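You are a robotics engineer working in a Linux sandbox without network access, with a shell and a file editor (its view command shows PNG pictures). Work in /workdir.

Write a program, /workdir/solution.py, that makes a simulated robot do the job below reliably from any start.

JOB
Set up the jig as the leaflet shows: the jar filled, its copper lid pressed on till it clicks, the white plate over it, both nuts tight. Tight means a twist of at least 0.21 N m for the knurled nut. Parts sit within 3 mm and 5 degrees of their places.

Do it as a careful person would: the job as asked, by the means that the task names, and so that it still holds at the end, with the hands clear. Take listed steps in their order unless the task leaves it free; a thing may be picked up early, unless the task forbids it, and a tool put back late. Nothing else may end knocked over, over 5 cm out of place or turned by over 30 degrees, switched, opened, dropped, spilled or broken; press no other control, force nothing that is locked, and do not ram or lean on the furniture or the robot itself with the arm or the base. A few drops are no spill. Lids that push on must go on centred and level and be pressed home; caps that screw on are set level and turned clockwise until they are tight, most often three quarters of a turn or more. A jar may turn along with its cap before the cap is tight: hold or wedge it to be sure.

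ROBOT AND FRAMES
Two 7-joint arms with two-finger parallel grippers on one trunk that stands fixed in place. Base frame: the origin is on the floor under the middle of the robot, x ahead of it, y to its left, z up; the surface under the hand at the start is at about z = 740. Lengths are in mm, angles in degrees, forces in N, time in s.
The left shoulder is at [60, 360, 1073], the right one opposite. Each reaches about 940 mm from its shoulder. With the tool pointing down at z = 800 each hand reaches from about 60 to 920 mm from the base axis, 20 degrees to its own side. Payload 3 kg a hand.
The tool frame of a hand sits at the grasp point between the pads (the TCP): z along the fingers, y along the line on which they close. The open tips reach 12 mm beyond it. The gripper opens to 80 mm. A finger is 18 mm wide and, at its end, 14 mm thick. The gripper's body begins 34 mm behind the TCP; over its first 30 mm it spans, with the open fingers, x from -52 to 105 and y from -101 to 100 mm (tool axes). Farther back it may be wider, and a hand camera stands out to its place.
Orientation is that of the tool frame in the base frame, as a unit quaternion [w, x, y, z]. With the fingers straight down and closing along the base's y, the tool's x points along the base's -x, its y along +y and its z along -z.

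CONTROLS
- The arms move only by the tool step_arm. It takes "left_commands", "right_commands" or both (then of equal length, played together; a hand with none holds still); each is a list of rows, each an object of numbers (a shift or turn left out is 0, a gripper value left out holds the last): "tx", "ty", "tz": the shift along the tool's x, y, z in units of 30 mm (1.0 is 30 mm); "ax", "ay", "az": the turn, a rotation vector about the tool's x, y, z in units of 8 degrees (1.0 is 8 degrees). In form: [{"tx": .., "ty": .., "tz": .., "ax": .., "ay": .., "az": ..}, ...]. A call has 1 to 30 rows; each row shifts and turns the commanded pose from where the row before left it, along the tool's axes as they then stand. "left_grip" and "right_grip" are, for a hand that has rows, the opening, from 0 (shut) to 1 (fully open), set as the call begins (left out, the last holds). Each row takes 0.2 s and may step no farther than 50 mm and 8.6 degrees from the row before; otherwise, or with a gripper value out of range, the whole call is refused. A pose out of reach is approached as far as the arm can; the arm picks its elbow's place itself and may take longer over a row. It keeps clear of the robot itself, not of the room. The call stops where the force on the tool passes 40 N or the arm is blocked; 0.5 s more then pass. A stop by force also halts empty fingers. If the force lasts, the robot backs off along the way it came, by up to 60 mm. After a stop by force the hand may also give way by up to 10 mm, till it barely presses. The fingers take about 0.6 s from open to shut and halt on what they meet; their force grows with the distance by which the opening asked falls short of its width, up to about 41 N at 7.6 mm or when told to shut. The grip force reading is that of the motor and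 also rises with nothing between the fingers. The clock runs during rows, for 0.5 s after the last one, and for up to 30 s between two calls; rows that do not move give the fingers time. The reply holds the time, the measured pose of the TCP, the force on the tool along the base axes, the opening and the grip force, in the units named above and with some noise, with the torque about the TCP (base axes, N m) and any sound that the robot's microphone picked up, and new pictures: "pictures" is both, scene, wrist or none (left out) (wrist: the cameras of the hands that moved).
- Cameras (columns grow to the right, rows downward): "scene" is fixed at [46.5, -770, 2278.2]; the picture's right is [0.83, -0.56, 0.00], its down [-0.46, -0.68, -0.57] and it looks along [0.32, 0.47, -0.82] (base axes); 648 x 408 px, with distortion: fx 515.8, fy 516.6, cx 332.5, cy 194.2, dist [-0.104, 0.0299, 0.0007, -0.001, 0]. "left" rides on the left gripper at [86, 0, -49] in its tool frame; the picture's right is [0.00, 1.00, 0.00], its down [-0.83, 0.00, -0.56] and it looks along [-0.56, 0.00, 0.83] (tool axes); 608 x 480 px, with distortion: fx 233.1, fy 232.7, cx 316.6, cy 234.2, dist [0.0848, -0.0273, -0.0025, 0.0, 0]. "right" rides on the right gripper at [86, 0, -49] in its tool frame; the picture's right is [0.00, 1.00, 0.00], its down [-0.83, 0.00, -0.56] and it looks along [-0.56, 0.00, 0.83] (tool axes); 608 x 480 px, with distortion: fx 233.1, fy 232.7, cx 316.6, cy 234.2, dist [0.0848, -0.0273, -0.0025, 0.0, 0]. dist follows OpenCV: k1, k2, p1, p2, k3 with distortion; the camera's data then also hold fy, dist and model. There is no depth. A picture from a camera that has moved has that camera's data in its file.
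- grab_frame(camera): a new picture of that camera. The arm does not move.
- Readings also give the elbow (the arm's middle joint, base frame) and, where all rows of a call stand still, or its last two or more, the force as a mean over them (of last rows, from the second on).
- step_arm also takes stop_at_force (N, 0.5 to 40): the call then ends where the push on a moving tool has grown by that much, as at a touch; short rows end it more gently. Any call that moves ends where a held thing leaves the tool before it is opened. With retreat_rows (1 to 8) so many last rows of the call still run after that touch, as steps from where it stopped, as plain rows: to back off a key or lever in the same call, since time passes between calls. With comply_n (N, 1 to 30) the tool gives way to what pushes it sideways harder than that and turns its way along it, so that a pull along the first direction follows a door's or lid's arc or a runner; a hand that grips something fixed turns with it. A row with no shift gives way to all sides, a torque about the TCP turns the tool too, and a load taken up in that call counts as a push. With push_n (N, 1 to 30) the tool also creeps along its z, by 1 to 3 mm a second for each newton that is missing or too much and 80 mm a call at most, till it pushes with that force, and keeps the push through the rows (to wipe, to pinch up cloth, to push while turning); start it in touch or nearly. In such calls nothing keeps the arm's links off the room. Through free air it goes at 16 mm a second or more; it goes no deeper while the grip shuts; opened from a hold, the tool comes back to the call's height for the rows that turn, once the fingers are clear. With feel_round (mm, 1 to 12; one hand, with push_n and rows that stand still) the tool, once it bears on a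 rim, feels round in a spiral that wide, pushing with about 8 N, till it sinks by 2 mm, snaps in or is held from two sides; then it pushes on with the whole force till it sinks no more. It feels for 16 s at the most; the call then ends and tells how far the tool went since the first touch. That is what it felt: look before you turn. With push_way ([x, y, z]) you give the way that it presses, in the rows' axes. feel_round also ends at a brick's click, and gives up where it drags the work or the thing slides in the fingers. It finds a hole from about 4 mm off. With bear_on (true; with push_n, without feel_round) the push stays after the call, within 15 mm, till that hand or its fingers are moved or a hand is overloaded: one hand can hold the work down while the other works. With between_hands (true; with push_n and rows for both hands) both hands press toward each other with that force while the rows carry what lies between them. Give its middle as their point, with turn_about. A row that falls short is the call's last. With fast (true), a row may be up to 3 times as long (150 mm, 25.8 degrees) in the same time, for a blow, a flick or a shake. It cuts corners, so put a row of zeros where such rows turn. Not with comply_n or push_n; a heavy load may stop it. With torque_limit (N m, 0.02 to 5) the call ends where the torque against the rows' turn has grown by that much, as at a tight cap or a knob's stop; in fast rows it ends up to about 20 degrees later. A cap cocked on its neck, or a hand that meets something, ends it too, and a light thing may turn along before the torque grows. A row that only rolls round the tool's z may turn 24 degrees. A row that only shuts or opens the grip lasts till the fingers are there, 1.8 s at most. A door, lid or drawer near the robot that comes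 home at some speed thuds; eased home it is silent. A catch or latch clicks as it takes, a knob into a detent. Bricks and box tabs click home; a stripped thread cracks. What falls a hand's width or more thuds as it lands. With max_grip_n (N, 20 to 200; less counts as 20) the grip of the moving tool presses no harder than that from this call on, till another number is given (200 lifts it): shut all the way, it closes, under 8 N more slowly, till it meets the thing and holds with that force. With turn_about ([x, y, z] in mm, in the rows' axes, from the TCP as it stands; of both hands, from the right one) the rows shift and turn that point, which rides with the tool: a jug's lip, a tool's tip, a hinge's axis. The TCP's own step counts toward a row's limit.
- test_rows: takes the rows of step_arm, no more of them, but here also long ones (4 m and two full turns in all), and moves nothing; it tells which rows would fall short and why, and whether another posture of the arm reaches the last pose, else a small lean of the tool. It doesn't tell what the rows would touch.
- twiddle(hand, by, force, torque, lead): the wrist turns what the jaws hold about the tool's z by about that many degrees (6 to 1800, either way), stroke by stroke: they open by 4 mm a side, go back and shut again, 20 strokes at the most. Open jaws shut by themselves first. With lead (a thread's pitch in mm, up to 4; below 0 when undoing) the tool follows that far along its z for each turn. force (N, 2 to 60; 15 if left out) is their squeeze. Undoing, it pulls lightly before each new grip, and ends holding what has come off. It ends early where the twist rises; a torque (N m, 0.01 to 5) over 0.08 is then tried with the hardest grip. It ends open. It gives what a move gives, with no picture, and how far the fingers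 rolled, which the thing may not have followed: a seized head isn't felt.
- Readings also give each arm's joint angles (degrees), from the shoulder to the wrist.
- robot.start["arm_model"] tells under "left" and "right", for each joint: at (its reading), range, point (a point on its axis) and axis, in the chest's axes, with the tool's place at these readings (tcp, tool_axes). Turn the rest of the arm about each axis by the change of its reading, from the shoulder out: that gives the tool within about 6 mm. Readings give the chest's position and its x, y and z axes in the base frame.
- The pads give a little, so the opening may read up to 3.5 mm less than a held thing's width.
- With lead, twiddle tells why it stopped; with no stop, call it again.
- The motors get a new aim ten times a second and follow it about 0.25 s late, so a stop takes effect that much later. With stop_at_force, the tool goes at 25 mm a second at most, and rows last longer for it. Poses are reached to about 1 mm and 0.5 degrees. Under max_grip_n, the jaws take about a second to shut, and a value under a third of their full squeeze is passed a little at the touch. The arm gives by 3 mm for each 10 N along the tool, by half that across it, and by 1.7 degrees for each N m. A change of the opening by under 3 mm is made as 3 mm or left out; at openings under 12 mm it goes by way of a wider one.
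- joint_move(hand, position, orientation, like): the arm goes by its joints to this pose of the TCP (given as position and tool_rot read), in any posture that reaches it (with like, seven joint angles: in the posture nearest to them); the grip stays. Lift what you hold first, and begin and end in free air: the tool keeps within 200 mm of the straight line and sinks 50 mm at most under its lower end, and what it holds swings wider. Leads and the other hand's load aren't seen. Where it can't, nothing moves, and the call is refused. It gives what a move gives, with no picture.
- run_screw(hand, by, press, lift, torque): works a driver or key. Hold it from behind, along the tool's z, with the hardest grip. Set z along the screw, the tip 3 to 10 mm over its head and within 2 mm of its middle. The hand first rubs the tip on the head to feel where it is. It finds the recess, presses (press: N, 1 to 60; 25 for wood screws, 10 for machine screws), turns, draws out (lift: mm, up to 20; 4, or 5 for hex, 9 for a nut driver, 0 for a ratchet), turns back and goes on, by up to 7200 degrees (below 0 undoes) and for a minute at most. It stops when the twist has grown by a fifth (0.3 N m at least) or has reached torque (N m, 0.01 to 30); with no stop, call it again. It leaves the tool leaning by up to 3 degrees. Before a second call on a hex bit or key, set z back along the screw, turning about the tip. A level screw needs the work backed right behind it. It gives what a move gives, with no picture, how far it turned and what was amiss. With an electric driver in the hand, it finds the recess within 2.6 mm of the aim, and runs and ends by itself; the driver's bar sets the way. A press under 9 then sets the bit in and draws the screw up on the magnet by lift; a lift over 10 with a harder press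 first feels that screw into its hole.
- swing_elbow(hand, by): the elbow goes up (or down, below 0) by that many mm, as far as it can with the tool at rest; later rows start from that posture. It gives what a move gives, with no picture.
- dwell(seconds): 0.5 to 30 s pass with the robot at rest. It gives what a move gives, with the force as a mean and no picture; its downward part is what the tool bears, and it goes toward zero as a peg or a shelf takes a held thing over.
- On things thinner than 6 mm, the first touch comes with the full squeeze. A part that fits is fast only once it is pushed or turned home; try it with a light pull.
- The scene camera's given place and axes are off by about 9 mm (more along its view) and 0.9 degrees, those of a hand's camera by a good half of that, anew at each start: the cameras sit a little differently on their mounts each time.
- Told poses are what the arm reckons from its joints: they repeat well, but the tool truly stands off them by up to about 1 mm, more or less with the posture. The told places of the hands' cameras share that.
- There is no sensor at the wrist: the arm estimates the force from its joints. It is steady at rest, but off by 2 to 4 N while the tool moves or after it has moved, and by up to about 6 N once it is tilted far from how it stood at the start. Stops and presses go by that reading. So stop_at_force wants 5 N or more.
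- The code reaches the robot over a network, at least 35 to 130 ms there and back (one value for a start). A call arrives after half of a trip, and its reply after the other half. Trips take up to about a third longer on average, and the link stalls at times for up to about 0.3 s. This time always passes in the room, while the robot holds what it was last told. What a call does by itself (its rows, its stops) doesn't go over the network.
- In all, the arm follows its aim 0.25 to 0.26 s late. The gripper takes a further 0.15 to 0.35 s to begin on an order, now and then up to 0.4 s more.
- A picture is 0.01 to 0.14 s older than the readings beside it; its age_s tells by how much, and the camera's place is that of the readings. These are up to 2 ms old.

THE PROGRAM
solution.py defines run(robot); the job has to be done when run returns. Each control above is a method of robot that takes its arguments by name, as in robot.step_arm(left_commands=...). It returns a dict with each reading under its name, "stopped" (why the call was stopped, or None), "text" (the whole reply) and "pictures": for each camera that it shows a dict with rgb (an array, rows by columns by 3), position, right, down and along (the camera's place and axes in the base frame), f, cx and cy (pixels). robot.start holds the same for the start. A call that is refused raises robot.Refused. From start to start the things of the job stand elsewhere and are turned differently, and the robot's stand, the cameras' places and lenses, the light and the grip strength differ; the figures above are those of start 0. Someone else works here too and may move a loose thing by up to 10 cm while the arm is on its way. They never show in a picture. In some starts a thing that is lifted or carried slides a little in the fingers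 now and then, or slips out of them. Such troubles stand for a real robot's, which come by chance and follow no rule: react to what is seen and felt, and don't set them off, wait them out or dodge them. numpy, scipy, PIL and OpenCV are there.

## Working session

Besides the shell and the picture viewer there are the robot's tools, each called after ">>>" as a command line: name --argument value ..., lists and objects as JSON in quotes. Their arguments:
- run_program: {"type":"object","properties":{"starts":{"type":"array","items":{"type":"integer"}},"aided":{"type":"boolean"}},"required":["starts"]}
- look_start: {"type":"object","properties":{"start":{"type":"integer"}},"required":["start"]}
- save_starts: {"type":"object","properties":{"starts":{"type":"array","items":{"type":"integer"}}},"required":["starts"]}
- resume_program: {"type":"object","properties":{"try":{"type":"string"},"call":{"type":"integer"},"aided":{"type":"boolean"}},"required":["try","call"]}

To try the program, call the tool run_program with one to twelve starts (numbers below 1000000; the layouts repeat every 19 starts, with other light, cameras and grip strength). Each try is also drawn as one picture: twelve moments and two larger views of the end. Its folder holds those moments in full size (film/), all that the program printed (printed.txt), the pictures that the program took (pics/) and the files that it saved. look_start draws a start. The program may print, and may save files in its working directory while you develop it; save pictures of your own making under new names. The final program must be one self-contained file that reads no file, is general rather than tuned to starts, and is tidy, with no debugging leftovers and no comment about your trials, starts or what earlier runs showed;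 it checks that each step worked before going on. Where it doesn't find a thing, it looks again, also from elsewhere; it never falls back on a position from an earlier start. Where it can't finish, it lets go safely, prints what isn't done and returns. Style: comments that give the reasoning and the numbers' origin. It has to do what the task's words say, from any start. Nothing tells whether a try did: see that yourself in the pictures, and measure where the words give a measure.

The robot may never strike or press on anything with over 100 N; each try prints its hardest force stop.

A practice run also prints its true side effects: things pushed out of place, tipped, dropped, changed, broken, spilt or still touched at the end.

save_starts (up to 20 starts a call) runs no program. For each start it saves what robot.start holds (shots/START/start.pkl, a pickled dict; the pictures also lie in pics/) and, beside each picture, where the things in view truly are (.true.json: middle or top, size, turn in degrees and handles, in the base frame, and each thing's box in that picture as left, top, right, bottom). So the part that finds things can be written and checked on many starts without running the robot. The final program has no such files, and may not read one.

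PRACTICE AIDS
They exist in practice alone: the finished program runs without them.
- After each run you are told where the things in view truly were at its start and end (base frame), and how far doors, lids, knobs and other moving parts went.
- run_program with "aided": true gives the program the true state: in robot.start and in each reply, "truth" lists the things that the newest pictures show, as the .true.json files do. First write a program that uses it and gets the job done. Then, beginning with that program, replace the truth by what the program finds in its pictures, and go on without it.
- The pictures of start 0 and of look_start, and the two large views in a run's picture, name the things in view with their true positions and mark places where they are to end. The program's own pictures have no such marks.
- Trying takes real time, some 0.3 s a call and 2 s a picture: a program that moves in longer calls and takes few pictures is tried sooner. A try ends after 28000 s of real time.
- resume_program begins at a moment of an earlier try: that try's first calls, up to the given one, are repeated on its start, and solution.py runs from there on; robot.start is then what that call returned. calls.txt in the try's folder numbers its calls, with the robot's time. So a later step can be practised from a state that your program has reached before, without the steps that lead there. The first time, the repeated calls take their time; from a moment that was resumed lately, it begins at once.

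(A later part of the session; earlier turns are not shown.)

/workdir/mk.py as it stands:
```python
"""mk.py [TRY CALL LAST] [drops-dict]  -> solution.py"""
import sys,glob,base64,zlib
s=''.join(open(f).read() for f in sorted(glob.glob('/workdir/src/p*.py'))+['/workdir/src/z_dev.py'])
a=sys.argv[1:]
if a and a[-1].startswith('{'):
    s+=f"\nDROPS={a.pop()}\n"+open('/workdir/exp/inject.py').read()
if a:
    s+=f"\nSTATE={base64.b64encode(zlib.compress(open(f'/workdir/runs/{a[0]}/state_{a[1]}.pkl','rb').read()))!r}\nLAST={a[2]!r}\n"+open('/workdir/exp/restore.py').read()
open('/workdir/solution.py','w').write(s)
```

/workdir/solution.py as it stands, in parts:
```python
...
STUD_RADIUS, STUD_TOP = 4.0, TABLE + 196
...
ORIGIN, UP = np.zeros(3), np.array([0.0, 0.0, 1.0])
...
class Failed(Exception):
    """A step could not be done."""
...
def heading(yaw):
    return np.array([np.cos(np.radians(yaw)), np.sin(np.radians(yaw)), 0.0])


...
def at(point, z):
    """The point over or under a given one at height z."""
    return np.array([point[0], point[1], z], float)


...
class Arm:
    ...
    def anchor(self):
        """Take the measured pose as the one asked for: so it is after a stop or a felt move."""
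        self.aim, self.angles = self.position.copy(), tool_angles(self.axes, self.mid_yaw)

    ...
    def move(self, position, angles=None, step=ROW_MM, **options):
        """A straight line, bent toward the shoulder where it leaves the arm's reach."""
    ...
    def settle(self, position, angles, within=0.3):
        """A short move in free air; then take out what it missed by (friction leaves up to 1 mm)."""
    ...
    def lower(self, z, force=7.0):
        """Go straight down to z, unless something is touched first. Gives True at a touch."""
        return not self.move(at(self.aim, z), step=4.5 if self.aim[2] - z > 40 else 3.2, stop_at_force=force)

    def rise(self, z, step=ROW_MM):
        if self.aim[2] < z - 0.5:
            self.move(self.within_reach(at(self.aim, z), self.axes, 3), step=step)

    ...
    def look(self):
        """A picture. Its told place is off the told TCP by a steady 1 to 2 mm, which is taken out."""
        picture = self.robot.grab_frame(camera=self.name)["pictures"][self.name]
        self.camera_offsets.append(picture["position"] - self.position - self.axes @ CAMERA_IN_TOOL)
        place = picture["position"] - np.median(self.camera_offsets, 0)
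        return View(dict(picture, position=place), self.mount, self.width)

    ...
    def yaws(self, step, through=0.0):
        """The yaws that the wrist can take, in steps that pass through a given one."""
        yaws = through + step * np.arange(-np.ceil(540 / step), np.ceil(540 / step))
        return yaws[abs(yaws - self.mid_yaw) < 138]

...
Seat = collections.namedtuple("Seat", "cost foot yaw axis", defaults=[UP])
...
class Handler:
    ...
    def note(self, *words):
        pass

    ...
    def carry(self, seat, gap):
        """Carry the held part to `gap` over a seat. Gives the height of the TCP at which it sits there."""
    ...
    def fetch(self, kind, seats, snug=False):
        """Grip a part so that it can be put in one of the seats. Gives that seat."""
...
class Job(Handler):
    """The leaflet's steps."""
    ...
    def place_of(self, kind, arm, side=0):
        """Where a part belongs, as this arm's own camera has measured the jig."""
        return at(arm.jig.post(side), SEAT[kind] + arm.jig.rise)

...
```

```bash
cd /workdir && sed -n 451,891p src/p5.py
```

```text
                way = [at(arm.aim, caught + 3)] * 2 + [at(spot, caught + h) for h in (3, 3, 0, -4)]
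                arm.follow(way, [angles + (0.5 * ((n + 1) % 3 - 1), 0, 0)] * 6)
                self.check_held()
                if arm.position[2] < caught - 2.6:
                    self.note("dabbed", n, dab, arm.position)
                    break
            else:
                raise Retry(f"the {self.grip.kind} did not go in", arm.position)
        self.check_held()
        self.note("touch", arm.position, round(arm.position[2] - z, 1), arm.force)

    def let_go(self, aside=None):
        """Open the jaws, step aside if asked, and rise clear."""
        grip, self.grip = self.grip, None
        grip.arm.jaws(grip.release)
        self.note("released", grip.arm.width)
        if aside is not None:
            grip.arm.move(grip.arm.aim + aside, step=3)
        grip.arm.rise(grip.arm.aim[2] + 25, step=13)
        grip.arm.anchor()       # a push leaves the pose asked for deeper than the one measured

    def set_down(self, seat):
        arm = self.grip.arm
        arm.lower(self.carry(seat, 12) - 5)
        self.check_held()
        self.let_go()

    def put_aside(self):
        """Set the held part down on the table, so that the hand is free. Gives the place."""
        grip, arm, part = self.grip, self.grip.arm, self.grip.held()
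        arm.rise(arm.aim[2] + 12)

        def cost(seat):
            return (seat.cost + 0.008 * abs(seat.yaw - arm.angles[0])
                    + arm.awkwardness(*grip.pose(*seat[1:]), seat.yaw, grip.opening, self.bench.obstacles(seat.foot)))

        seats = table_seats(grip, part, (0, 90 * np.sign(grip.lean)), self.bench.clear_spots(part, arm)[:2])
        seat = min(seats, key=cost, default=None)
        if seat is None or cost(seat) == np.inf:
            arm.lower(TABLE + TIP)
            self.let_go()
        else:
            self.set_down(seat)
        return arm.position

    def relay(self, parts):
        """A part cannot be put in place from where it lies: set it down anew, upright or a step nearer to that."""
        for part in parts:
            spots = {arm: self.bench.clear_spots(part, arm) for arm in self.arms}
            upright, lying = (0, 8, -8), (90, -90, 100, -100, 107, -107)
            for leans in (upright, lying) if 90 in RESTS[part.kind] and part.tilt > 30 else (upright,):
                found, grip, seat = self.plan([part], lambda g, p: table_seats(g, p, leans, spots[g.arm]))
                if found:
                    self.pick(*found, grip)
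                    self.set_down(seat)
                    self.bench.spots_tried.append((part.kind, seat.foot))   # if that was no help, try elsewhere
                    self.survey(seat.foot)
                    return
        if not any(self.pull_clear(part) for part in parts):
            raise Failed(f"the hand cannot get at the {parts[0]}")

    def pinches(self, part, arm):
        """Poses in which the fingers fit round a part, however it then sits in them: cost, TCP, angles, opening."""
        points, obstacles = part.surface(), self.bench.obstacles(part.middle, but=part)
        leans = [(pitch, 0) for pitch in PITCHES] + list(itertools.product((0, 18, -25), (10, -10, 20, -20)))
        for yaw, (pitch, roll) in itertools.product(arm.yaws(15, bearing(part.length_way())), leans):
            axes = tool_axes(yaw, pitch, roll)
            opening, length = np.ptp(points @ axes[:, 1]) + 6, np.ptp(points @ heading(yaw))
            # The jaws will square a lying part up, which turns it by this much.
            twist = abs(wrap(yaw - bearing(part.length_way()), 90)) * (part.tilt > 20)
            reach = hang(axes)[0] + (opening / 2 + 14.5) * abs(axes[2, 1])
            rise = max(points[:, 2].min() + reach + TIP_GAP - part.middle[2], 0)
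            for along, up in itertools.product((0, 0.2, -0.2, 0.35, -0.35), (rise, rise + 4)) if opening <= 80 else ():
                tcp = part.middle + along * length * heading(yaw) - up * tool_axes(yaw, 0, roll)[:, 2]
                # The pads have to reach 2 mm past where the part is widest, or it would squirt out.
                x, y, z = ((points - tcp) @ axes).T
                between = y[(abs(x) < 9) & (z < TIP - 2)]
                if len(between) and np.ptp(between) > 0.95 * np.ptp(y[abs(x) < 9]):
                    cost = arm.awkwardness(tcp, axes, yaw, opening, obstacles)
                    if cost < np.inf:
                        cost += 0.05 * abs(pitch) + 0.2 * (twist + abs(roll) + up) + (15 + 0.1 * length) * abs(along)
                        yield cost, tcp, np.array([yaw, pitch, roll], float), opening

    def pull_clear(self, part):
        """The last resort for a part that is hemmed in or far out: pinch it anyhow and lay it in the open as it is."""
        bench, options = self.bench, []
        under = at(part.middle, part.surface()[:, 2].min())
        for arm in self.arms:
            pinches = sorted(self.pinches(part, arm), key=lambda p: p[0])[:20]
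            for spot_cost, spot in bench.clear_spots(part, arm):
                obstacles = bench.obstacles(spot, but=part)
                for cost, tcp, angles, opening in pinches:
                    goal = tcp + spot - under
                    cost += spot_cost + arm.awkwardness(goal, tool_axes(*angles), angles[0], opening, obstacles)
                    if cost < np.inf and apart(spot, under) > 30:
                        options.append((cost, arm, tcp, angles, opening, goal))
        if not options:
            return False
        _, arm, tcp, angles, opening, goal = min(options, key=lambda o: o[0])
        self.note("pull clear", part, arm.name, tcp, angles, opening, goal)
        self.travel(arm, at(tcp, TRAVEL + 20), angles)
        if not arm.move(tcp + 60 * UP, opening=opening):
            return False
        arm.settle(tcp + 60 * UP, angles)
        if arm.lower(tcp[2]) and arm.position[2] > tcp[2] + 6:
            return False
        arm.jaws(0, 20)
        bench.loose.remove(part)
        grip = Grip(arm, part.kind, *angles[:2], ORIGIN)
        grip.holding(part)
        if arm.width > 5 and arm.follow(*low_way(grip, goal + 12 * UP, angles, bench.cloud(), bench.risk)):
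            arm.lower(goal[2] - 3)
        arm.jaws(opening)
        arm.rise(arm.aim[2] + 25, step=13)
        self.survey(grip.held().middle)
        return True

    def fetch(self, kind, seats, snug=False):
        """Grip a part so that it can be put in one of the seats. Gives that seat."""
        for _ in range(6):
            self.find_all(kind, self.working.position if self.mishap is None else self.mishap)
            parts = [p for p in self.bench.loose if p.kind == kind]
            # One that has fallen into the jar would be in the way of the others.
            parts = [p for p in parts if apart(p.middle, self.bench.jig.centre) < DISC_RADIUS] or parts
            if not parts:
                raise Failed(f"no {kind} was found")
            found, grip, seat = self.plan(parts, seats, snug)
            if found:
                self.pick(*found, grip)
                return seat
            self.relay(parts)
        raise Failed(f"no way was found to put the {kind} in place")


# ---------------------------------------------------------------------------
# The job
# ---------------------------------------------------------------------------
# Where each part's foot comes to rest: the heights of the stack, added up.
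SEAT = {"ring": BASE_TOP, "jar": DISC_TOP, "bundle": DISC_TOP + JAR_FLOOR, "lid": DISC_TOP + 131,
        "spacer": SHOULDER, "plate": SHOULDER + 25, "washer": SHOULDER + 35, "nut": SHOULDER + 43}
NUT_LOOSE = STUD_TOP - 8        # a nut slides down this far before its thread takes

# A step of the job. One that puts a part in place is done when `count` parts of its kind are in place.
Step = collections.namedtuple("Step", "name act side kind count", defaults=[0, None, 1])


class Job(Handler):
    """The leaflet's steps."""

    def __init__(self, robot):
        super().__init__(robot)
        self.offsets = {}       # how far each kind of part was last seen to stand off its place
        self.run_down_nuts = set()

    def place_of(self, kind, arm, side=0):
        """Where a part belongs, as this arm's own camera has measured the jig."""
        return at(arm.jig.post(side), SEAT[kind] + arm.jig.rise)

    def measure(self, kind, arm, side=0, views=None):
        """Fit a part in its place. Gives it, or None if it is not there."""
        foot = self.place_of(kind, arm, side)
        if kind == "nut" and side not in self.run_down_nuts:
            foot[2] += NUT_LOOSE - SEAT["nut"]
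        views = views or self.look_round(arm, foot, TRAVEL + 10)
        part, share = fit_part(Part(kind, foot, spin(arm.jig.yaw + 90)), views, 4)
        self.note("confirm", kind, part.foot - foot, round(part.tilt, 1), round(share, 2), len(views))
        # The ring, the disc and the studs leave a part less than 3 mm of play; the rest is the fit's own error.
        if share > 0.8 * ENOUGH[kind][1] and np.linalg.norm(part.foot - foot) < 4.5:
            self.offsets[kind] = at(part.foot - foot, 0)
            return part
        return None

    def confirm(self, kind, side=0):
        """Look at a part that has just been let go: on the hand's way up and, in doubt, from all round."""
        arm = self.working
        views = [arm.look()]
        arm.rise(TRAVEL + 20)
        part = self.measure(kind, arm, side, views + [arm.look()]) or self.measure(kind, arm, side)
        if not part:
            raise Retry(f"the {kind} is not in its place", self.place_of(kind, arm, side))
        self.bench.placed.append(part)

    def put_ring(self, _):
        seat = self.fetch("ring", lambda g, _: [Seat(0, self.place_of("ring", g.arm), yaw) for yaw in g.arm.yaws(7.5)])
        self.lower_into(self.carry(seat, 16), 2.8, 4, 1.2)
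        self.let_go()
        self.confirm("ring")

    def put_jar(self, _):
        def label_to_front(grip, jar):
            label = bearing(jar.axes[:, 0] @ frame_about(jar.axis, grip.yaw))
            yaw = grip.arm.mid_yaw + wrap(self.bench.jig.yaw + 180 - label - grip.arm.mid_yaw)
            return [Seat(0, self.place_of("jar", grip.arm) + self.offsets["ring"], yaw)]

        seat = self.fetch("jar", label_to_front)
        self.lower_into(self.carry(seat, 28), 7, 4, 1.2)
        self.let_go()
        self.confirm("jar")
        self.look_into_jar()

    def look_into_jar(self):
        """Measure the jar and see which bundles stand in it: each one that goes in can shift the others."""
        arm, bench = self.working, self.bench
        views = self.look_round(arm, arm.jig.centre, TRAVEL + 10)
        jar = self.measure("jar", arm, views=views)
        if not jar:
            raise Failed("the jar does not stand in the ring")
        bench.placed = [p for p in bench.placed if p.kind not in ("jar", "bundle")] + [jar]
        bench.loose = [p for p in bench.loose if not jar.covers(p.middle)]
        bundles = bundles_in(jar, views)
        self.note("confirm", "bundles", [b.foot for b in bundles])
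        for bundle in bundles:      # one that has dropped into the middle leaves no room for the rest
            (bench.placed if len(bundles) == 3 or apart(bundle.foot, jar.foot) > 20 else bench.loose).append(bundle)

    def places_in_jar(self):
        """Places for the next bundle, from the jar's middle, with the least gap that each leaves to the others."""
        middle = at(self.working.jig.centre, 0) + self.offsets["jar"]
        inside = [at(p.foot, 0) - middle for p in self.bench.in_place("bundle")]
        # Beside the studs the hand gets lowest with the bundles at about 30, 150 and 270 degrees.
        ways = np.arange(0, 360, 3) if inside else (33, 36, 144, 147)
        spots = np.array([r * heading(self.bench.jig.yaw + way) for r in (26, 28) for way in ways])
        gaps = np.full(len(spots), 5.0)     # more is of no use
        for other in inside:
            gaps = np.minimum(gaps, np.linalg.norm(spots - other, axis=1) - BUNDLE_WIDTH)
        if len(inside) == 1:    # the second has to leave room for the third
            between = np.linalg.norm(spots - spots[:, None], axis=-1) - BUNDLE_WIDTH
            gaps = np.minimum(gaps, np.minimum(between, gaps).max(1))
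        wanted = (gaps > gaps.max() - 1.5) & (np.linalg.norm(spots, axis=1) > 27 * (len(inside) < 2))
        return list(zip(spots[wanted], gaps[wanted]))

    def put_bundle(self, _):
        places, before = self.places_in_jar(), len(self.bench.in_place("bundle"))

        def lowest(grip, _):
            """The hand stops at the jar's rim, so the bundle has to be let go a little over the floor."""
            middle = self.place_of("bundle", grip.arm) + self.offsets["jar"]
            return [Seat(fall - 2 * gap, middle + spot + fall * UP, yaw) for spot, gap in places
                    for skew in (0, 10, -10) for yaw in grip.arm.yaws(180, round(bearing(spot)) + skew)
                    for fall in (8, 11, 14, 18, 24, 32, 40) if abs(grip.lean) < 33]

        seat = self.fetch("bundle", lowest, snug=True)
        self.lower_into(self.carry(seat, SEAT["jar"] + SIZE["jar"][1] + 14 - seat.foot[2]), 14, 1.5, 1.5)
        # The open fingers can wedge in the jar's rim and would lift it: first step to where it is wider.
        self.let_go(aside=7 * unit(at(self.working.jig.centre - self.working.aim, 0)) + 4 * UP)
        self.look_into_jar()
        if len(self.bench.in_place("bundle")) <= before:
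            raise Retry("the bundle does not stand in the jar", seat.foot)

    def put_lid(self, _):
        seat = self.fetch("lid", lambda g, _: [Seat(0, self.place_of("lid", g.arm) + self.offsets["jar"], yaw)
                                               for yaw in g.arm.yaws(7.5) if abs(g.lean) < 1])
        arm = self.working
        z, clicks = self.carry(seat, 24), arm.clicks
        self.lower_into(z, 5, 6, 1.0)
        for push in (22, 30, 30):       # push fits take up to 30 N
            arm.press(push, 8)
            self.note("push", arm.position, round(arm.position[2] - z, 1), arm.force)
            if arm.clicks > clicks:
                break
        else:
            raise Failed("the lid did not click")
        # The push bends the arm and drags the jar aside: ease off before letting go.
        arm.press(3, 10)
        self.note("ease", arm.position, arm.force)
        self.let_go()
        self.confirm("lid")

    def jar_error(self, arm):
        """The lid as it sits on the jar, and the shift and the turn that would set the jar exactly right."""
        lid = self.measure("lid", arm)
        if not lid:
            raise Failed("the lid does not sit on the jar")
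        jar = Part("jar", self.place_of("jar", arm) + self.offsets["lid"], spin(arm.jig.yaw + 180))
        for distance, z in ((115, 920), (150, 900), (135, 945)):
            front = at(arm.jig.centre + distance * arm.jig.front, z)
            self.travel(arm, front, (arm.jig.yaw, 0, 0))
            arm.move(front)
            skew = label_skew(jar, arm.look())
            if skew is not None:
                break
        # If the label does not show now, the jar keeps the turn that it was given by its label when it was set down.
        return lid, -self.offsets["lid"], -(skew or 0.0)

    def true_up_jar(self, _):
        """The jar has 2.6 mm of play and may have turned a little: set it right by its lid."""
        arm = self.left
        # Aim for well under half of the 3 mm and 5 degrees allowed; settle for a little more if that takes long.
        for mm, degrees in [(1.3, 2.0)] * 4 + [(2.0, 3.0)] * 2 + [(2.6, 4.0)] * 2:
            lid, shift, twist = self.jar_error(arm)
            self.note("true up", shift, round(twist, 1))
            if np.linalg.norm(shift) < mm and abs(twist) < degrees:
                return
            tcp, angles = at(lid.foot, SEAT["lid"] + arm.jig.rise + TIP + 4), np.array([arm.mid_yaw + 60, 0, 0])
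            self.travel(arm, at(tcp, TRAVEL), angles)
            arm.move(tcp + 30 * UP, opening=OPENINGS["lid"][0])
            arm.lower(tcp[2])
            arm.settle(tcp, angles)
            arm.jaws(80)
            arm.anchor()
            arm.settle(arm.position + shift, arm.angles + (twist, 0, 0))
            arm.jaws(OPENINGS["lid"][1])
            arm.rise(arm.aim[2] + 25, step=13)
        raise Failed("the jar could not be set right")

    def put_plate(self, _):
        seat = self.fetch("plate", lambda g, _: [Seat(0, self.place_of("plate", g.arm), yaw)
                                                 for yaw in g.arm.yaws(180, g.arm.jig.yaw + 90)])
        self.lower_into(self.carry(seat, STUD_TOP + 14 - seat.foot[2]), 15, 4, 0.6)
        self.let_go()
        self.confirm("plate")

    def put_on_stud(self, kind, side):
        rest = NUT_LOOSE if kind == "nut" else SEAT[kind]

        def lowest(grip, _):
            """As low on the stud as the hand gets, and at least 10 mm down it."""
            foot = self.place_of(kind, grip.arm, side) + (rest - SEAT[kind]) * UP
            falls = {"spacer": (12, 24, 36, 48), "washer": (0, 6, 13), "nut": (0,)}[kind]
            return [Seat(0.1 * fall, foot + fall * UP, yaw)
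                    for yaw in grip.arm.yaws(15) for fall in falls if abs(grip.lean) < 53]

        seat = self.fetch(kind, lowest)
        z = self.carry(seat, STUD_TOP + 14 - seat.foot[2])
        self.lower_into(z, STUD_TOP - 4 - seat.foot[2], 4 if seat.foot[2] < rest + 3 else 0, 0.6)
        self.let_go()
        self.confirm(kind, side)

    def stalls(self, arm, tcp):
        """Whether the nut withstands the hardest grip.

        The twist that the wrist reads ripples by 0.15 N m, too much to tell 0.21 by. But the head
        has twelve corners: if it stands still, the pads ride up them and part by 0.9 mm. That
        takes 0.28 N m of a weak grip (22 N) and 0.5 N m of a strong one (41 N).
        """
        arm.move(tcp, np.array([arm.mid_yaw, 0, 0]), opening=OPENINGS["nut"][0])
        arm.jaws(0)
        widths = []
        for _ in range(16):     # 48 degrees clockwise, which takes in a whole climb
            arm.play([{"az": 0.375}])
            widths.append(arm.width)
            self.note("twist", arm.width, arm.torque[2])
        arm.jaws(OPENINGS["nut"][0])
        arm.anchor()
        return np.max(widths - np.minimum.accumulate(widths)) > 0.45

    def tighten(self, side):
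        """Run a nut down and pull it tight. The jig is bolted to the table, so it needs no holding."""
        arm = self.left if side > 0 else self.right
        seated, angles = self.place_of("nut", arm, side) + 16 * UP, np.array([arm.mid_yaw, 0, 0])
        self.travel(arm, at(seated, TRAVEL), angles)
        arm.move(seated + 48 * UP, opening=OPENINGS["nut"][0])
        arm.settle(seated + 48 * UP, angles)
        arm.lower(seated[2] + NUT_LOOSE - SEAT["nut"])
        for call in range(8):       # it takes 6.1 turns of the M8 thread; a call makes about two and a half
            arm.read(self.robot.twiddle(hand=arm.name, by=1800, force=20, torque=0.35, lead=1.25))
            arm.anchor()
            self.note("twiddle", arm.position, arm.angles, arm.width, arm.stopped, [l for l in arm.text.split("\n") if "roll" in l])
            tight = (call >= 2 or arm.stopped) and self.stalls(arm, seated)
            if tight:
                break
        arm.rise(arm.aim[2] + 25, step=13)
        if not tight:
            raise Failed("the nut keeps turning")
        self.run_down_nuts.add(side)
        if not self.measure("nut", arm, side):
            raise Failed("the nut is stuck before it is down on its washer")

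    def steps(self):
        """In the leaflet's order."""
        sides = ((-1, "right", 1), (1, "left", 2))

        def on_studs(kind):
            return [Step(f"the {name} {kind}", lambda s: self.put_on_stud(kind, s), side, kind, n)
                    for side, name, n in sides]

        return [Step("the ring", self.put_ring, 0, "ring"), Step("the jar", self.put_jar, 0, "jar"),
                *(Step(f"bundle {n}", self.put_bundle, 0, "bundle", n) for n in (1, 2, 3)),
                Step("the lid", self.put_lid, 0, "lid"), Step("truing up the jar", self.true_up_jar),
                *on_studs("spacer"), Step("the plate", self.put_plate, 0, "plate"),
                *on_studs("washer"), *on_studs("nut"),
                *(Step(f"tightening the {name} nut", self.tighten, side) for side, name, _ in sides)]

    def dropped_in(self, step, place):
        """Whether a part that was lost near its place has fallen into it."""
        bench = self.bench
        if apart(place, bench.jig.post(step.side)) < 90:
            if step.kind == "bundle":
                self.look_into_jar()
            elif len(bench.in_place(step.kind)) < step.count:
                part = self.measure(step.kind, self.working, step.side)
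                if part:    # the lid still wants its push
                    (bench.loose if step.kind == "lid" else bench.placed).append(part)
        return len(bench.in_place(step.kind)) >= step.count

    def attempt(self, step):
        """Do a step. After a mishap: free the hand, look at the place, and go at it again."""
        kind, place = step.kind, None
        for _ in range(8):
            try:
                if self.grip:
                    place = self.put_aside()
                if kind and place is not None and not self.dropped_in(step, place):
                    self.survey(place)
                if not kind:
                    return step.act(step.side)
                while len(self.bench.in_place(kind)) < step.count:
                    step.act(step.side)
                return None
            except Retry as trouble:
                print(f"{step.name}: {trouble}; looking again")
                place = self.mishap = trouble.place
        raise Failed("it went wrong again and again")

    def stand_down(self):
        """Leave nothing in the hand, and the hands clear of the jig."""
        if self.grip and self.grip.kind == "lid" and self.grip.held().foot[2] > SEAT["lid"] - 3:
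            self.let_go()       # it is on the jar, and may be fast
        with contextlib.suppress(Retry, self.robot.Refused):
            if self.grip:
                self.put_aside()
        if self.grip:
            self.grip.arm.lower(TABLE + TIP + TIP_GAP)
            self.let_go()
        if self.working:
            self.park(self.working)

    def run(self):
        steps = self.steps()
        try:
            self.get_bearings()
            while steps:
                self.note("==", steps[0].name)
                self.attempt(steps[0])
                steps.pop(0)
        except (Failed, Retry, self.robot.Refused, ValueError) as trouble:    # ValueError: a fit with nothing to go by
            print(f"Stopped: {trouble}. Not done: {', '.join(step.name for step in steps)}.")
        self.stand_down()


def run(robot):
    Job(robot).run()
```

```bash
cd /workdir && cat src/z_dev.py exp/restore.py && ls runs | tail -12 && grep -n "caught\|touch" runs/052*/log.txt | head -20 && grep -n "== the plate" -A14 runs/051_start41/log.txt | cut -c1-200 | head -40; ls runs/051_start41 | head -30
```

```text
# ======== development only ========
import traceback, json, sys, pickle
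np.set_printoptions(suppress=True, precision=1, linewidth=200)
_LOG = []; _J = []
class _Spy:
    def __init__(s, robot): s._r, s.n, s.start, s.Refused, s.t = robot, 0, robot.start, robot.Refused, 0
    def __getattr__(s, name):
        def call(**kw):
            rep = s.rep = getattr(s._r, name)(**kw); s.n += 1; s.t = rep.get("time_s", s.t)
            if "left_joint angles" in rep: _J.append(f"{s.n} {name} " + " | ".join(" ".join(f"{a:.0f}" for a in list(rep[h + "_joint angles"]) + list(rep[h + "_position"])) for h in ("left", "right")))
            keys = ('time_s', 'left_', 'right_', 'chest', 'left joints', 'right joints')
            extra = [l for l in rep.get("text", "").split("\n") if not l.startswith(keys)]
            if name == "grab_frame":
                arm = getattr(s.job, kw["camera"])
                s.shots.append(dict(n=s.n, hand=arm.name, mount=list(arm.mount), width=arm.width, pos=list(arm.position), axes=arm.axes.tolist(), truth=[(t["name"], t["centre"], t["yaw"], t["tilt"]) for t in rep.get("truth", [])]))
                s.truth = rep.get("truth", []) or s.truth
            elif extra and name == "step_arm":
                extra = [l.replace("the force on the tool changed by as much as was asked", "touch").split("; the commanded")[0] for l in extra if not l.startswith("stops so far") and "as much as was asked" not in l]
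                if not extra: return rep
                _LOG.append(f"      {s.n} {extra}"[:260])
            return rep
        return call
def _note(self, *words):
    if words[0] == "==":
        self.robot.kind = [w for w in words[1].split() if not w.isdigit()][-1]
        b = self.bench; P = lambda p: (p.kind, p.foot, p.axes)
        pickle.dump(dict(step=words[1], arms=[(a.mount, vars(a.jig), a.camera_offsets, a.plain_joints, a.aim, a.angles) for a in self.arms], leaflet=b.leaflet.points.astype(np.float32), rest=b.rest and P(b.rest),
                         loose=[P(p) for p in b.loose], placed=[P(p) for p in b.placed], offsets=self.offsets, working=self.working.name), open(f"state_{self.robot.n}.pkl", "wb"))
    _LOG.append(f"{self.robot.n} " + " ".join(str(w).replace("\n", "|") for w in words))
    if words[0] in ("survey", "confirm", "stray", "true up"):
        _LOG.append("      TRUE " + str([(*map(int, t["centre"]), t["tilt"]) + (t["yaw"],) * (self.robot.kind == "jar") for t in self.robot.truth if t["name"].split()[-1] == self.robot.kind]))
    if words[0] == "INHAND":
        T = [t for t in self.robot.truth if t["name"].split()[-1] == words[1]]
        if T:
            t = min(T, key=lambda t: np.linalg.norm(t["centre"] - words[2])); _LOG[-1] += f" true off {(t['centre'] - words[2]) @ spin(self.working.angles[0])} tilt {t['tilt']}"
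Handler.note = _note
_read = Arm.read
def _read2(self, reply):
    _read(self, reply); self.force = np.array(reply[self.name + "_ft_force"], float); self.torque = np.array(reply[self.name + "_wrist_torque"], float)
Arm.read = _read2
def run(robot):
    spy = _Spy(robot); spy.shots = []; spy.truth = []
    job = spy.job = Job(spy)
    import builtins
    def say(*a): _LOG.append(f"{spy.n} PRINT " + " ".join(map(str, a))); builtins.print(spy.n, *a)
    globals()["print"] = say
    try:
        job.run()
    except Exception:
        _LOG.append(traceback.format_exc()); builtins.print(spy.n, traceback.format_exc()[-120:])
    open("joints.txt", "w").write("\n".join(_J)); open("log.txt", "w").write("\n".join(_LOG)); json.dump(spy.shots, open("shots.json", "w"))

def _restore(self):
    import base64, zlib
    S = pickle.loads(zlib.decompress(base64.b64decode(STATE)))
    for a, (mount, jig, offs, plain, aim, angles) in zip(self.arms, S["arms"]):
        a.mount, a.camera_offsets, a.plain_joints, a.aim, a.angles = mount, offs, plain, aim, angles
        a.jig = Jig.__new__(Jig); vars(a.jig).update(jig)
    leaflet = Leaflet.__new__(Leaflet); leaflet.points = S["leaflet"].astype(float)
    b = self.bench = Bench(self.right.jig, leaflet)
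    b.rest = S["rest"] and Part(*S["rest"]); b.loose = [Part(*p) for p in S["loose"]]; b.placed = [Part(*p) for p in S["placed"]]
    self.offsets, self.working = S["offsets"], getattr(self, S["working"])
    return S["step"]
def _run(self):
    first = _restore(self); steps = self.steps(); names = [s.name for s in steps]
    steps = steps[names.index(first):names.index(LAST) + 1]
    try:
        for step in steps:
            self.note("==", step.name); self.attempt(step)
    except (Failed, Retry, self.robot.Refused) as trouble:
        print(f"Stopped: {trouble}.")
    self.stand_down()
Job.run = _run
046_start7
047_start3
048_start3
049_start4
050_start41
050_start42
050_start43
050_start44
050_start45
050_start46
051_start41
052_start41
22:80 caught [741.2  50.6 935.9] 19.2
141:424 == the plate
142-424 plan plate at (620, -279) tilt 0 cost 4.2 right yaw 96 lean 10 [ 0.  0. 15.] [741.7  49.5 901.7] 90 [0. 0. 1.]
143-428 look 0 [ 620.  -278.6  758. ] 1.0
144-432 look 1 [ 619.4 -278.3  758.6] 0.83
145-434 look 2 [ 619.3 -278.4  759. ] 0.69
146-439 grip 57.5 [ 620.  -278.3  767.8] [ 2.1 -0.3 -0.6]
147-439 way 42 top 0 high rows 23
148-442 INHAND plate [740.   50.1 953.6] seen [-0.4 -0.1 -0.3] 0.4 0.45 true off [ 0.9  1.  -0.6] tilt 0
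149-445 caught [741.6  49.9 947.2] 31.8
150-448 dabbed 2 [1.5 0.  0. ] [741.5  50.2 943.8]
151-449 touch [741.6  50.  929.9] 14.5 [ 1.5  0.2 -1.6]
152-450 released 67.7
153-454 confirm plate [-1.3  1.2  0.2] 0.0 0.51 2
154-      TRUE [(740, 50, 907, 0)]
155-454 == the right washer
calls.txt
film
film.png
joints.txt
log.txt
pics
printed.txt
shots.json
solution.py
state_158.pkl
state_190.pkl
state_221.pkl
state_250.pkl
state_279.pkl
state_305.pkl
state_368.pkl
state_38.pkl
state_396.pkl
state_424.pkl
state_454.pkl
state_516.pkl
state_541.pkl
state_562.pkl
state_624.pkl
state_665.pkl
```

```bash
cd /workdir && cat > exp/thread1.py <<'EOF'

def _put_plate(self, _):
    seat = self.fetch("plate", lambda g, _: [Seat(0, self.place_of("plate", g.arm), yaw) for yaw in g.arm.yaws(180, g.arm.jig.yaw + 90)])
    arm = self.working
    z = self.carry(seat, STUD_TOP + 14 - seat.foot[2])
    entry = z + STUD_TOP - seat.foot[2]
    home, ang = arm.aim.copy(), arm.angles.copy()
    across = heading(ang[0] + 90); along = heading(ang[0])
    def rep(tag):
        arm.look()
        T = [t for t in self.robot.truth if t["name"].split()[-1] == "plate"]
        self.note(tag, (arm.position - at(home, entry)).round(1), "F", arm.force, "T", np.round(100 * arm.torque), [(t["centre"], t["tilt"], t["yaw"]) for t in T])
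    for a, c, y in ((0.8, 0, 0), (0.8, 0.7, 0.4), (0.8, -0.7, 0.4), (0.8, 0, 0.7), (0.8, 1.2, -0.7)):
        self.note("CASE", a, c, y)
        p = home + c * across + np.array([0.8, 0.8, 0]) * 0 + np.array([-0.3, -0.3, 0]) * 0
        p = p + np.array([-0.9, 0.9, 0]) * 0
        an = ang + (y, 0, 0)
        arm.move(p + 3 * UP, an); arm.settle(p, an, 0.3)
        rep("above")
        t = arm.lower(entry - 4.5); rep(f"entry {t}")
        if not t:
            t = arm.lower(entry - 7); rep(f"deeper {t}")
        arm.rise(entry + 16, step=4); arm.anchor()
        rep("risen")
        arm.move(home + 12 * across, ang); t = arm.lower(entry - 5); rep(f"level {t}")
        arm.rise(entry + 14, step=4); arm.move(home, ang)
    raise Failed("end")
Job.put_plate = _put_plate
EOF
python mk.py 051_start41 424 "the plate" && cat exp/thread1.py >> solution.py
```

```text
(no output)
```

>>> resume_program --try "051_start41" --call 424 --aided true

```text
start 41: the program ran to its end; ended at 811 s after 115 calls; force stops 0; side effects: none; picture: runs/053_start41/film.png
truly, at the start (base frame, mm): nest ring middle [834.0, -143.0, 749.0], turned -84.0 degrees; sample jar middle [791.0, 254.0, 811.0], turned -91.0 degrees; white hold-down plate middle [618.0, -278.0, 759.0], turned -84.0 degrees; sample bundle middle [631.0, 451.0, 795.0], turned -116.0 degrees; sample bundle middle [716.0, 381.0, 795.0], turned -76.0 degrees; sample bundle middle [811.0, 361.0, 795.0], turned -78.0 degrees; black spacer middle [617.0, -85.0, 752.0], turned -61.0 degrees; thick washer middle [729.0, -200.0, 744.0], turned -94.0 degrees; black spacer middle [569.0, -84.0, 752.0], turned -72.0 degrees; thick washer middle [732.0, -369.0, 744.0], turned -75.0 degrees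; copper sample lid middle [608.0, 241.0, 747.0], turned -106.0 degrees; knurled nut middle [770.0, -252.0, 748.0], turned -73.0 degrees; knurled nut middle [786.0, -341.0, 748.0], turned -123.0 degrees; plate rest middle [618.0, -278.0, 747.0], turned -84.0 degrees
truly, at the end (base frame, mm): nest ring middle [740.0, 49.0, 761.0], turned -83.0 degrees; sample jar middle [741.0, 49.0, 827.0], turned -91.0 degrees; white hold-down plate middle [652.0, -535.0, 745.0], turned -90.0 degrees; sample bundle middle [717.0, 60.0, 815.0], turned -119.0 degrees; sample bundle middle [743.0, 21.0, 815.0], turned -78.0 degrees; sample bundle middle [763.0, 66.0, 815.0], turned -102.0 degrees; black spacer middle [740.0, -45.0, 890.0], turned -60.0 degrees; thick washer middle [729.0, -200.0, 744.0], turned -94.0 degrees; black spacer middle [739.0, 145.0, 890.0], turned -73.0 degrees; thick washer middle [732.0, -369.0, 744.0], turned -75.0 degrees; copper sample lid middle [741.0, 49.0, 894.0], turned -108.0 degrees; knurled nut middle [770.0, -252.0, 748.0], turned -73.0 degrees; knurled nut middle [786.0, -341.0, 748.0], turned -123.0 degrees; plate rest middle [618.0, -278.0, 747.0], turned -84.0 degrees
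103 Stopped: end.
```

```bash
cd /workdir && cut -c1-220 runs/053_start41/log.txt
```

```text
0 == the plate
0 plan plate at (620, -279) tilt 0 cost 4.2 right yaw 96 lean 10 [ 0.  0. 15.] [741.7  49.5 901.7] 90 [0. 0. 1.]
4 look 0 [ 620.  -278.5  758. ] 1.0
10 look 1 [ 619.5 -278.1  758.7] 0.87
12 look 2 [ 619.3 -278.2  759. ] 0.7
15 grip 57.5 [ 619.1 -278.3  767.9] [ 1.8 -0.2 -0.4]
15 way 42 top 0 high rows 23
18 INHAND plate [742.4  48.1 955.3] seen [-0.7 -0.4 -0.7] 0.2 0.45 true off [-0.1  0.4  0.7] tilt 0
21 CASE 0.8 0 0
27 above [-0.5  0.4 13.8] F [ 0.9 -0.4 -2.2] T [ 7. 25.  3.] [([741.0, 50.0, 955.0], 0, -90.0)]
29 entry False [-0.4  0.8 -4.1] F [ 0.3  0.  -2.4] T [-6. -1.  5.] [([741.0, 50.0, 937.0], 0, -90.0)]
31 deeper False [-0.5  0.8 -6.5] F [ 0.5 -1.1 -1.4] T [-2.  8. -2.] [([741.0, 50.0, 935.0], 0, -90.0)]
33 risen [-0.5  1.  16.8] F [ 2.8 -0.8 -1.2] T [-1. 41. -6.] [([741.0, 51.0, 958.0], 0, -90.0)]
36 level False [-11.4   0.2  -0.6] F [4.7 0.  5.7] T [-24.  28.   8.] [([730.0, 50.0, 941.0], 1, -90.0)]
38 CASE 0.8 0.7 0.4
43 above [-0.6 -0.1 14.7] F [ 1.7 -0.6 -2.7] T [ -2.  37. -19.] [([740.0, 49.0, 956.0], 0, -90.0)]
45 entry False [-0.9  0.2 -3.7] F [-1.1 -0.7 -3. ] T [-14.  25. -14.] [([740.0, 50.0, 938.0], 0, -90.0)]
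47 deeper False [-0.9  0.1 -6. ] F [-0.6 -0.7 -1.8] T [-6. 20. -4.] [([740.0, 50.0, 935.0], 0, -89.0)]
49 risen [-0.9  0.4 17.4] F [ 1.9 -0.8 -3. ] T [ -3.  32. -21.] [([740.0, 50.0, 959.0], 0, -89.0)]
52 level True [-11.3   0.8  -0.6] F [ 2.3 -0.1 -0.3] T [-14.  32.  -3.] [([730.0, 50.0, 941.0], 1, -90.0)]
54 CASE 0.8 -0.7 0.4
60 above [ 1.4 -0.3 14.1] F [ 1.2 -0.5 -3.5] T [-7. 30.  1.] [([743.0, 49.0, 955.0], 0, -89.0)]
62 entry True [ 0.9  0.4 -1. ] F [ 0.5 -1.5 -1.1] T [12. 17. -6.] [([742.0, 50.0, 940.0], 0, -89.0)]
64 risen [ 1.1  0.1 15.4] F [ 0.8 -0.8 -1.9] T [  5.  14. -16.] [([742.0, 50.0, 957.0], 0, -89.0)]
67 level False [-12.5   0.5  -0.6] F [ 0.  -1.6  2.2] T [  5.  14. -14.] [([729.0, 50.0, 941.0], 0, -90.0)]
69 CASE 0.8 0 0.7
75 above [-0.2  0.1 14.9] F [ 0.7 -1.6 -2.6] T [ 18.  13. -14.] [([741.0, 50.0, 956.0], 1, -89.0)]
77 entry False [-0.9  0.4 -2.8] F [-1.2  0.   2.2] T [-41.   4. -24.] [([740.0, 50.0, 938.0], 1, -89.0)]
79 deeper False [-0.9 -0.1 -7.6] F [-1.4 -0.1 -1.4] T [-10.  39. -31.] [([740.0, 49.0, 934.0], 1, -90.0)]
81 risen [ 0.1  0.1 17.1] F [ 0.6  0.4 -2.6] T [ -7.   9. -15.] [([741.0, 50.0, 958.0], 1, -89.0)]
84 level True [-11.8   1.   -0.7] F [1.7 0.3 1.5] T [-52.  35. -11.] [([729.0, 50.0, 941.0], 0, -90.0)]
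86 CASE 0.8 1.2 -0.7
92 above [-1.2 -0.  13.7] F [-0.4 -0.3 -1.5] T [-10.  17.  -1.] [([740.0, 49.0, 955.0], 0, -90.0)]
94 entry False [-1.3  0.3 -4.9] F [ 1.   1.  -2.8] T [-7. 30.  5.] [([740.0, 50.0, 936.0], 0, -90.0)]
96 deeper False [-1.3  0.4 -7.4] F [ 0.   1.1 -3.6] T [-23.   6.   6.] [([740.0, 50.0, 934.0], 0, -90.0)]
98 risen [-0.9  0.3 16.4] F [ 0.6 -2.4 -2.6] T [ 28.  25. -28.] [([740.0, 50.0, 958.0], 0, -90.0)]
101 level True [-12.    0.7  -0.3] F [ 0.5 -1.8 -0.4] T [ 4. 18.  2.] [([729.0, 50.0, 941.0], 0, -90.0)]
103 PRINT Stopped: end.
104 way 63 top 219 high rows 22
108 INHAND plate [ 648.7 -536.5  759.8] seen [ 0.3  0.  -0.6] 0.4 0.57 true off [0.5 0.7 0.2] tilt 1
112 released 67.7
```

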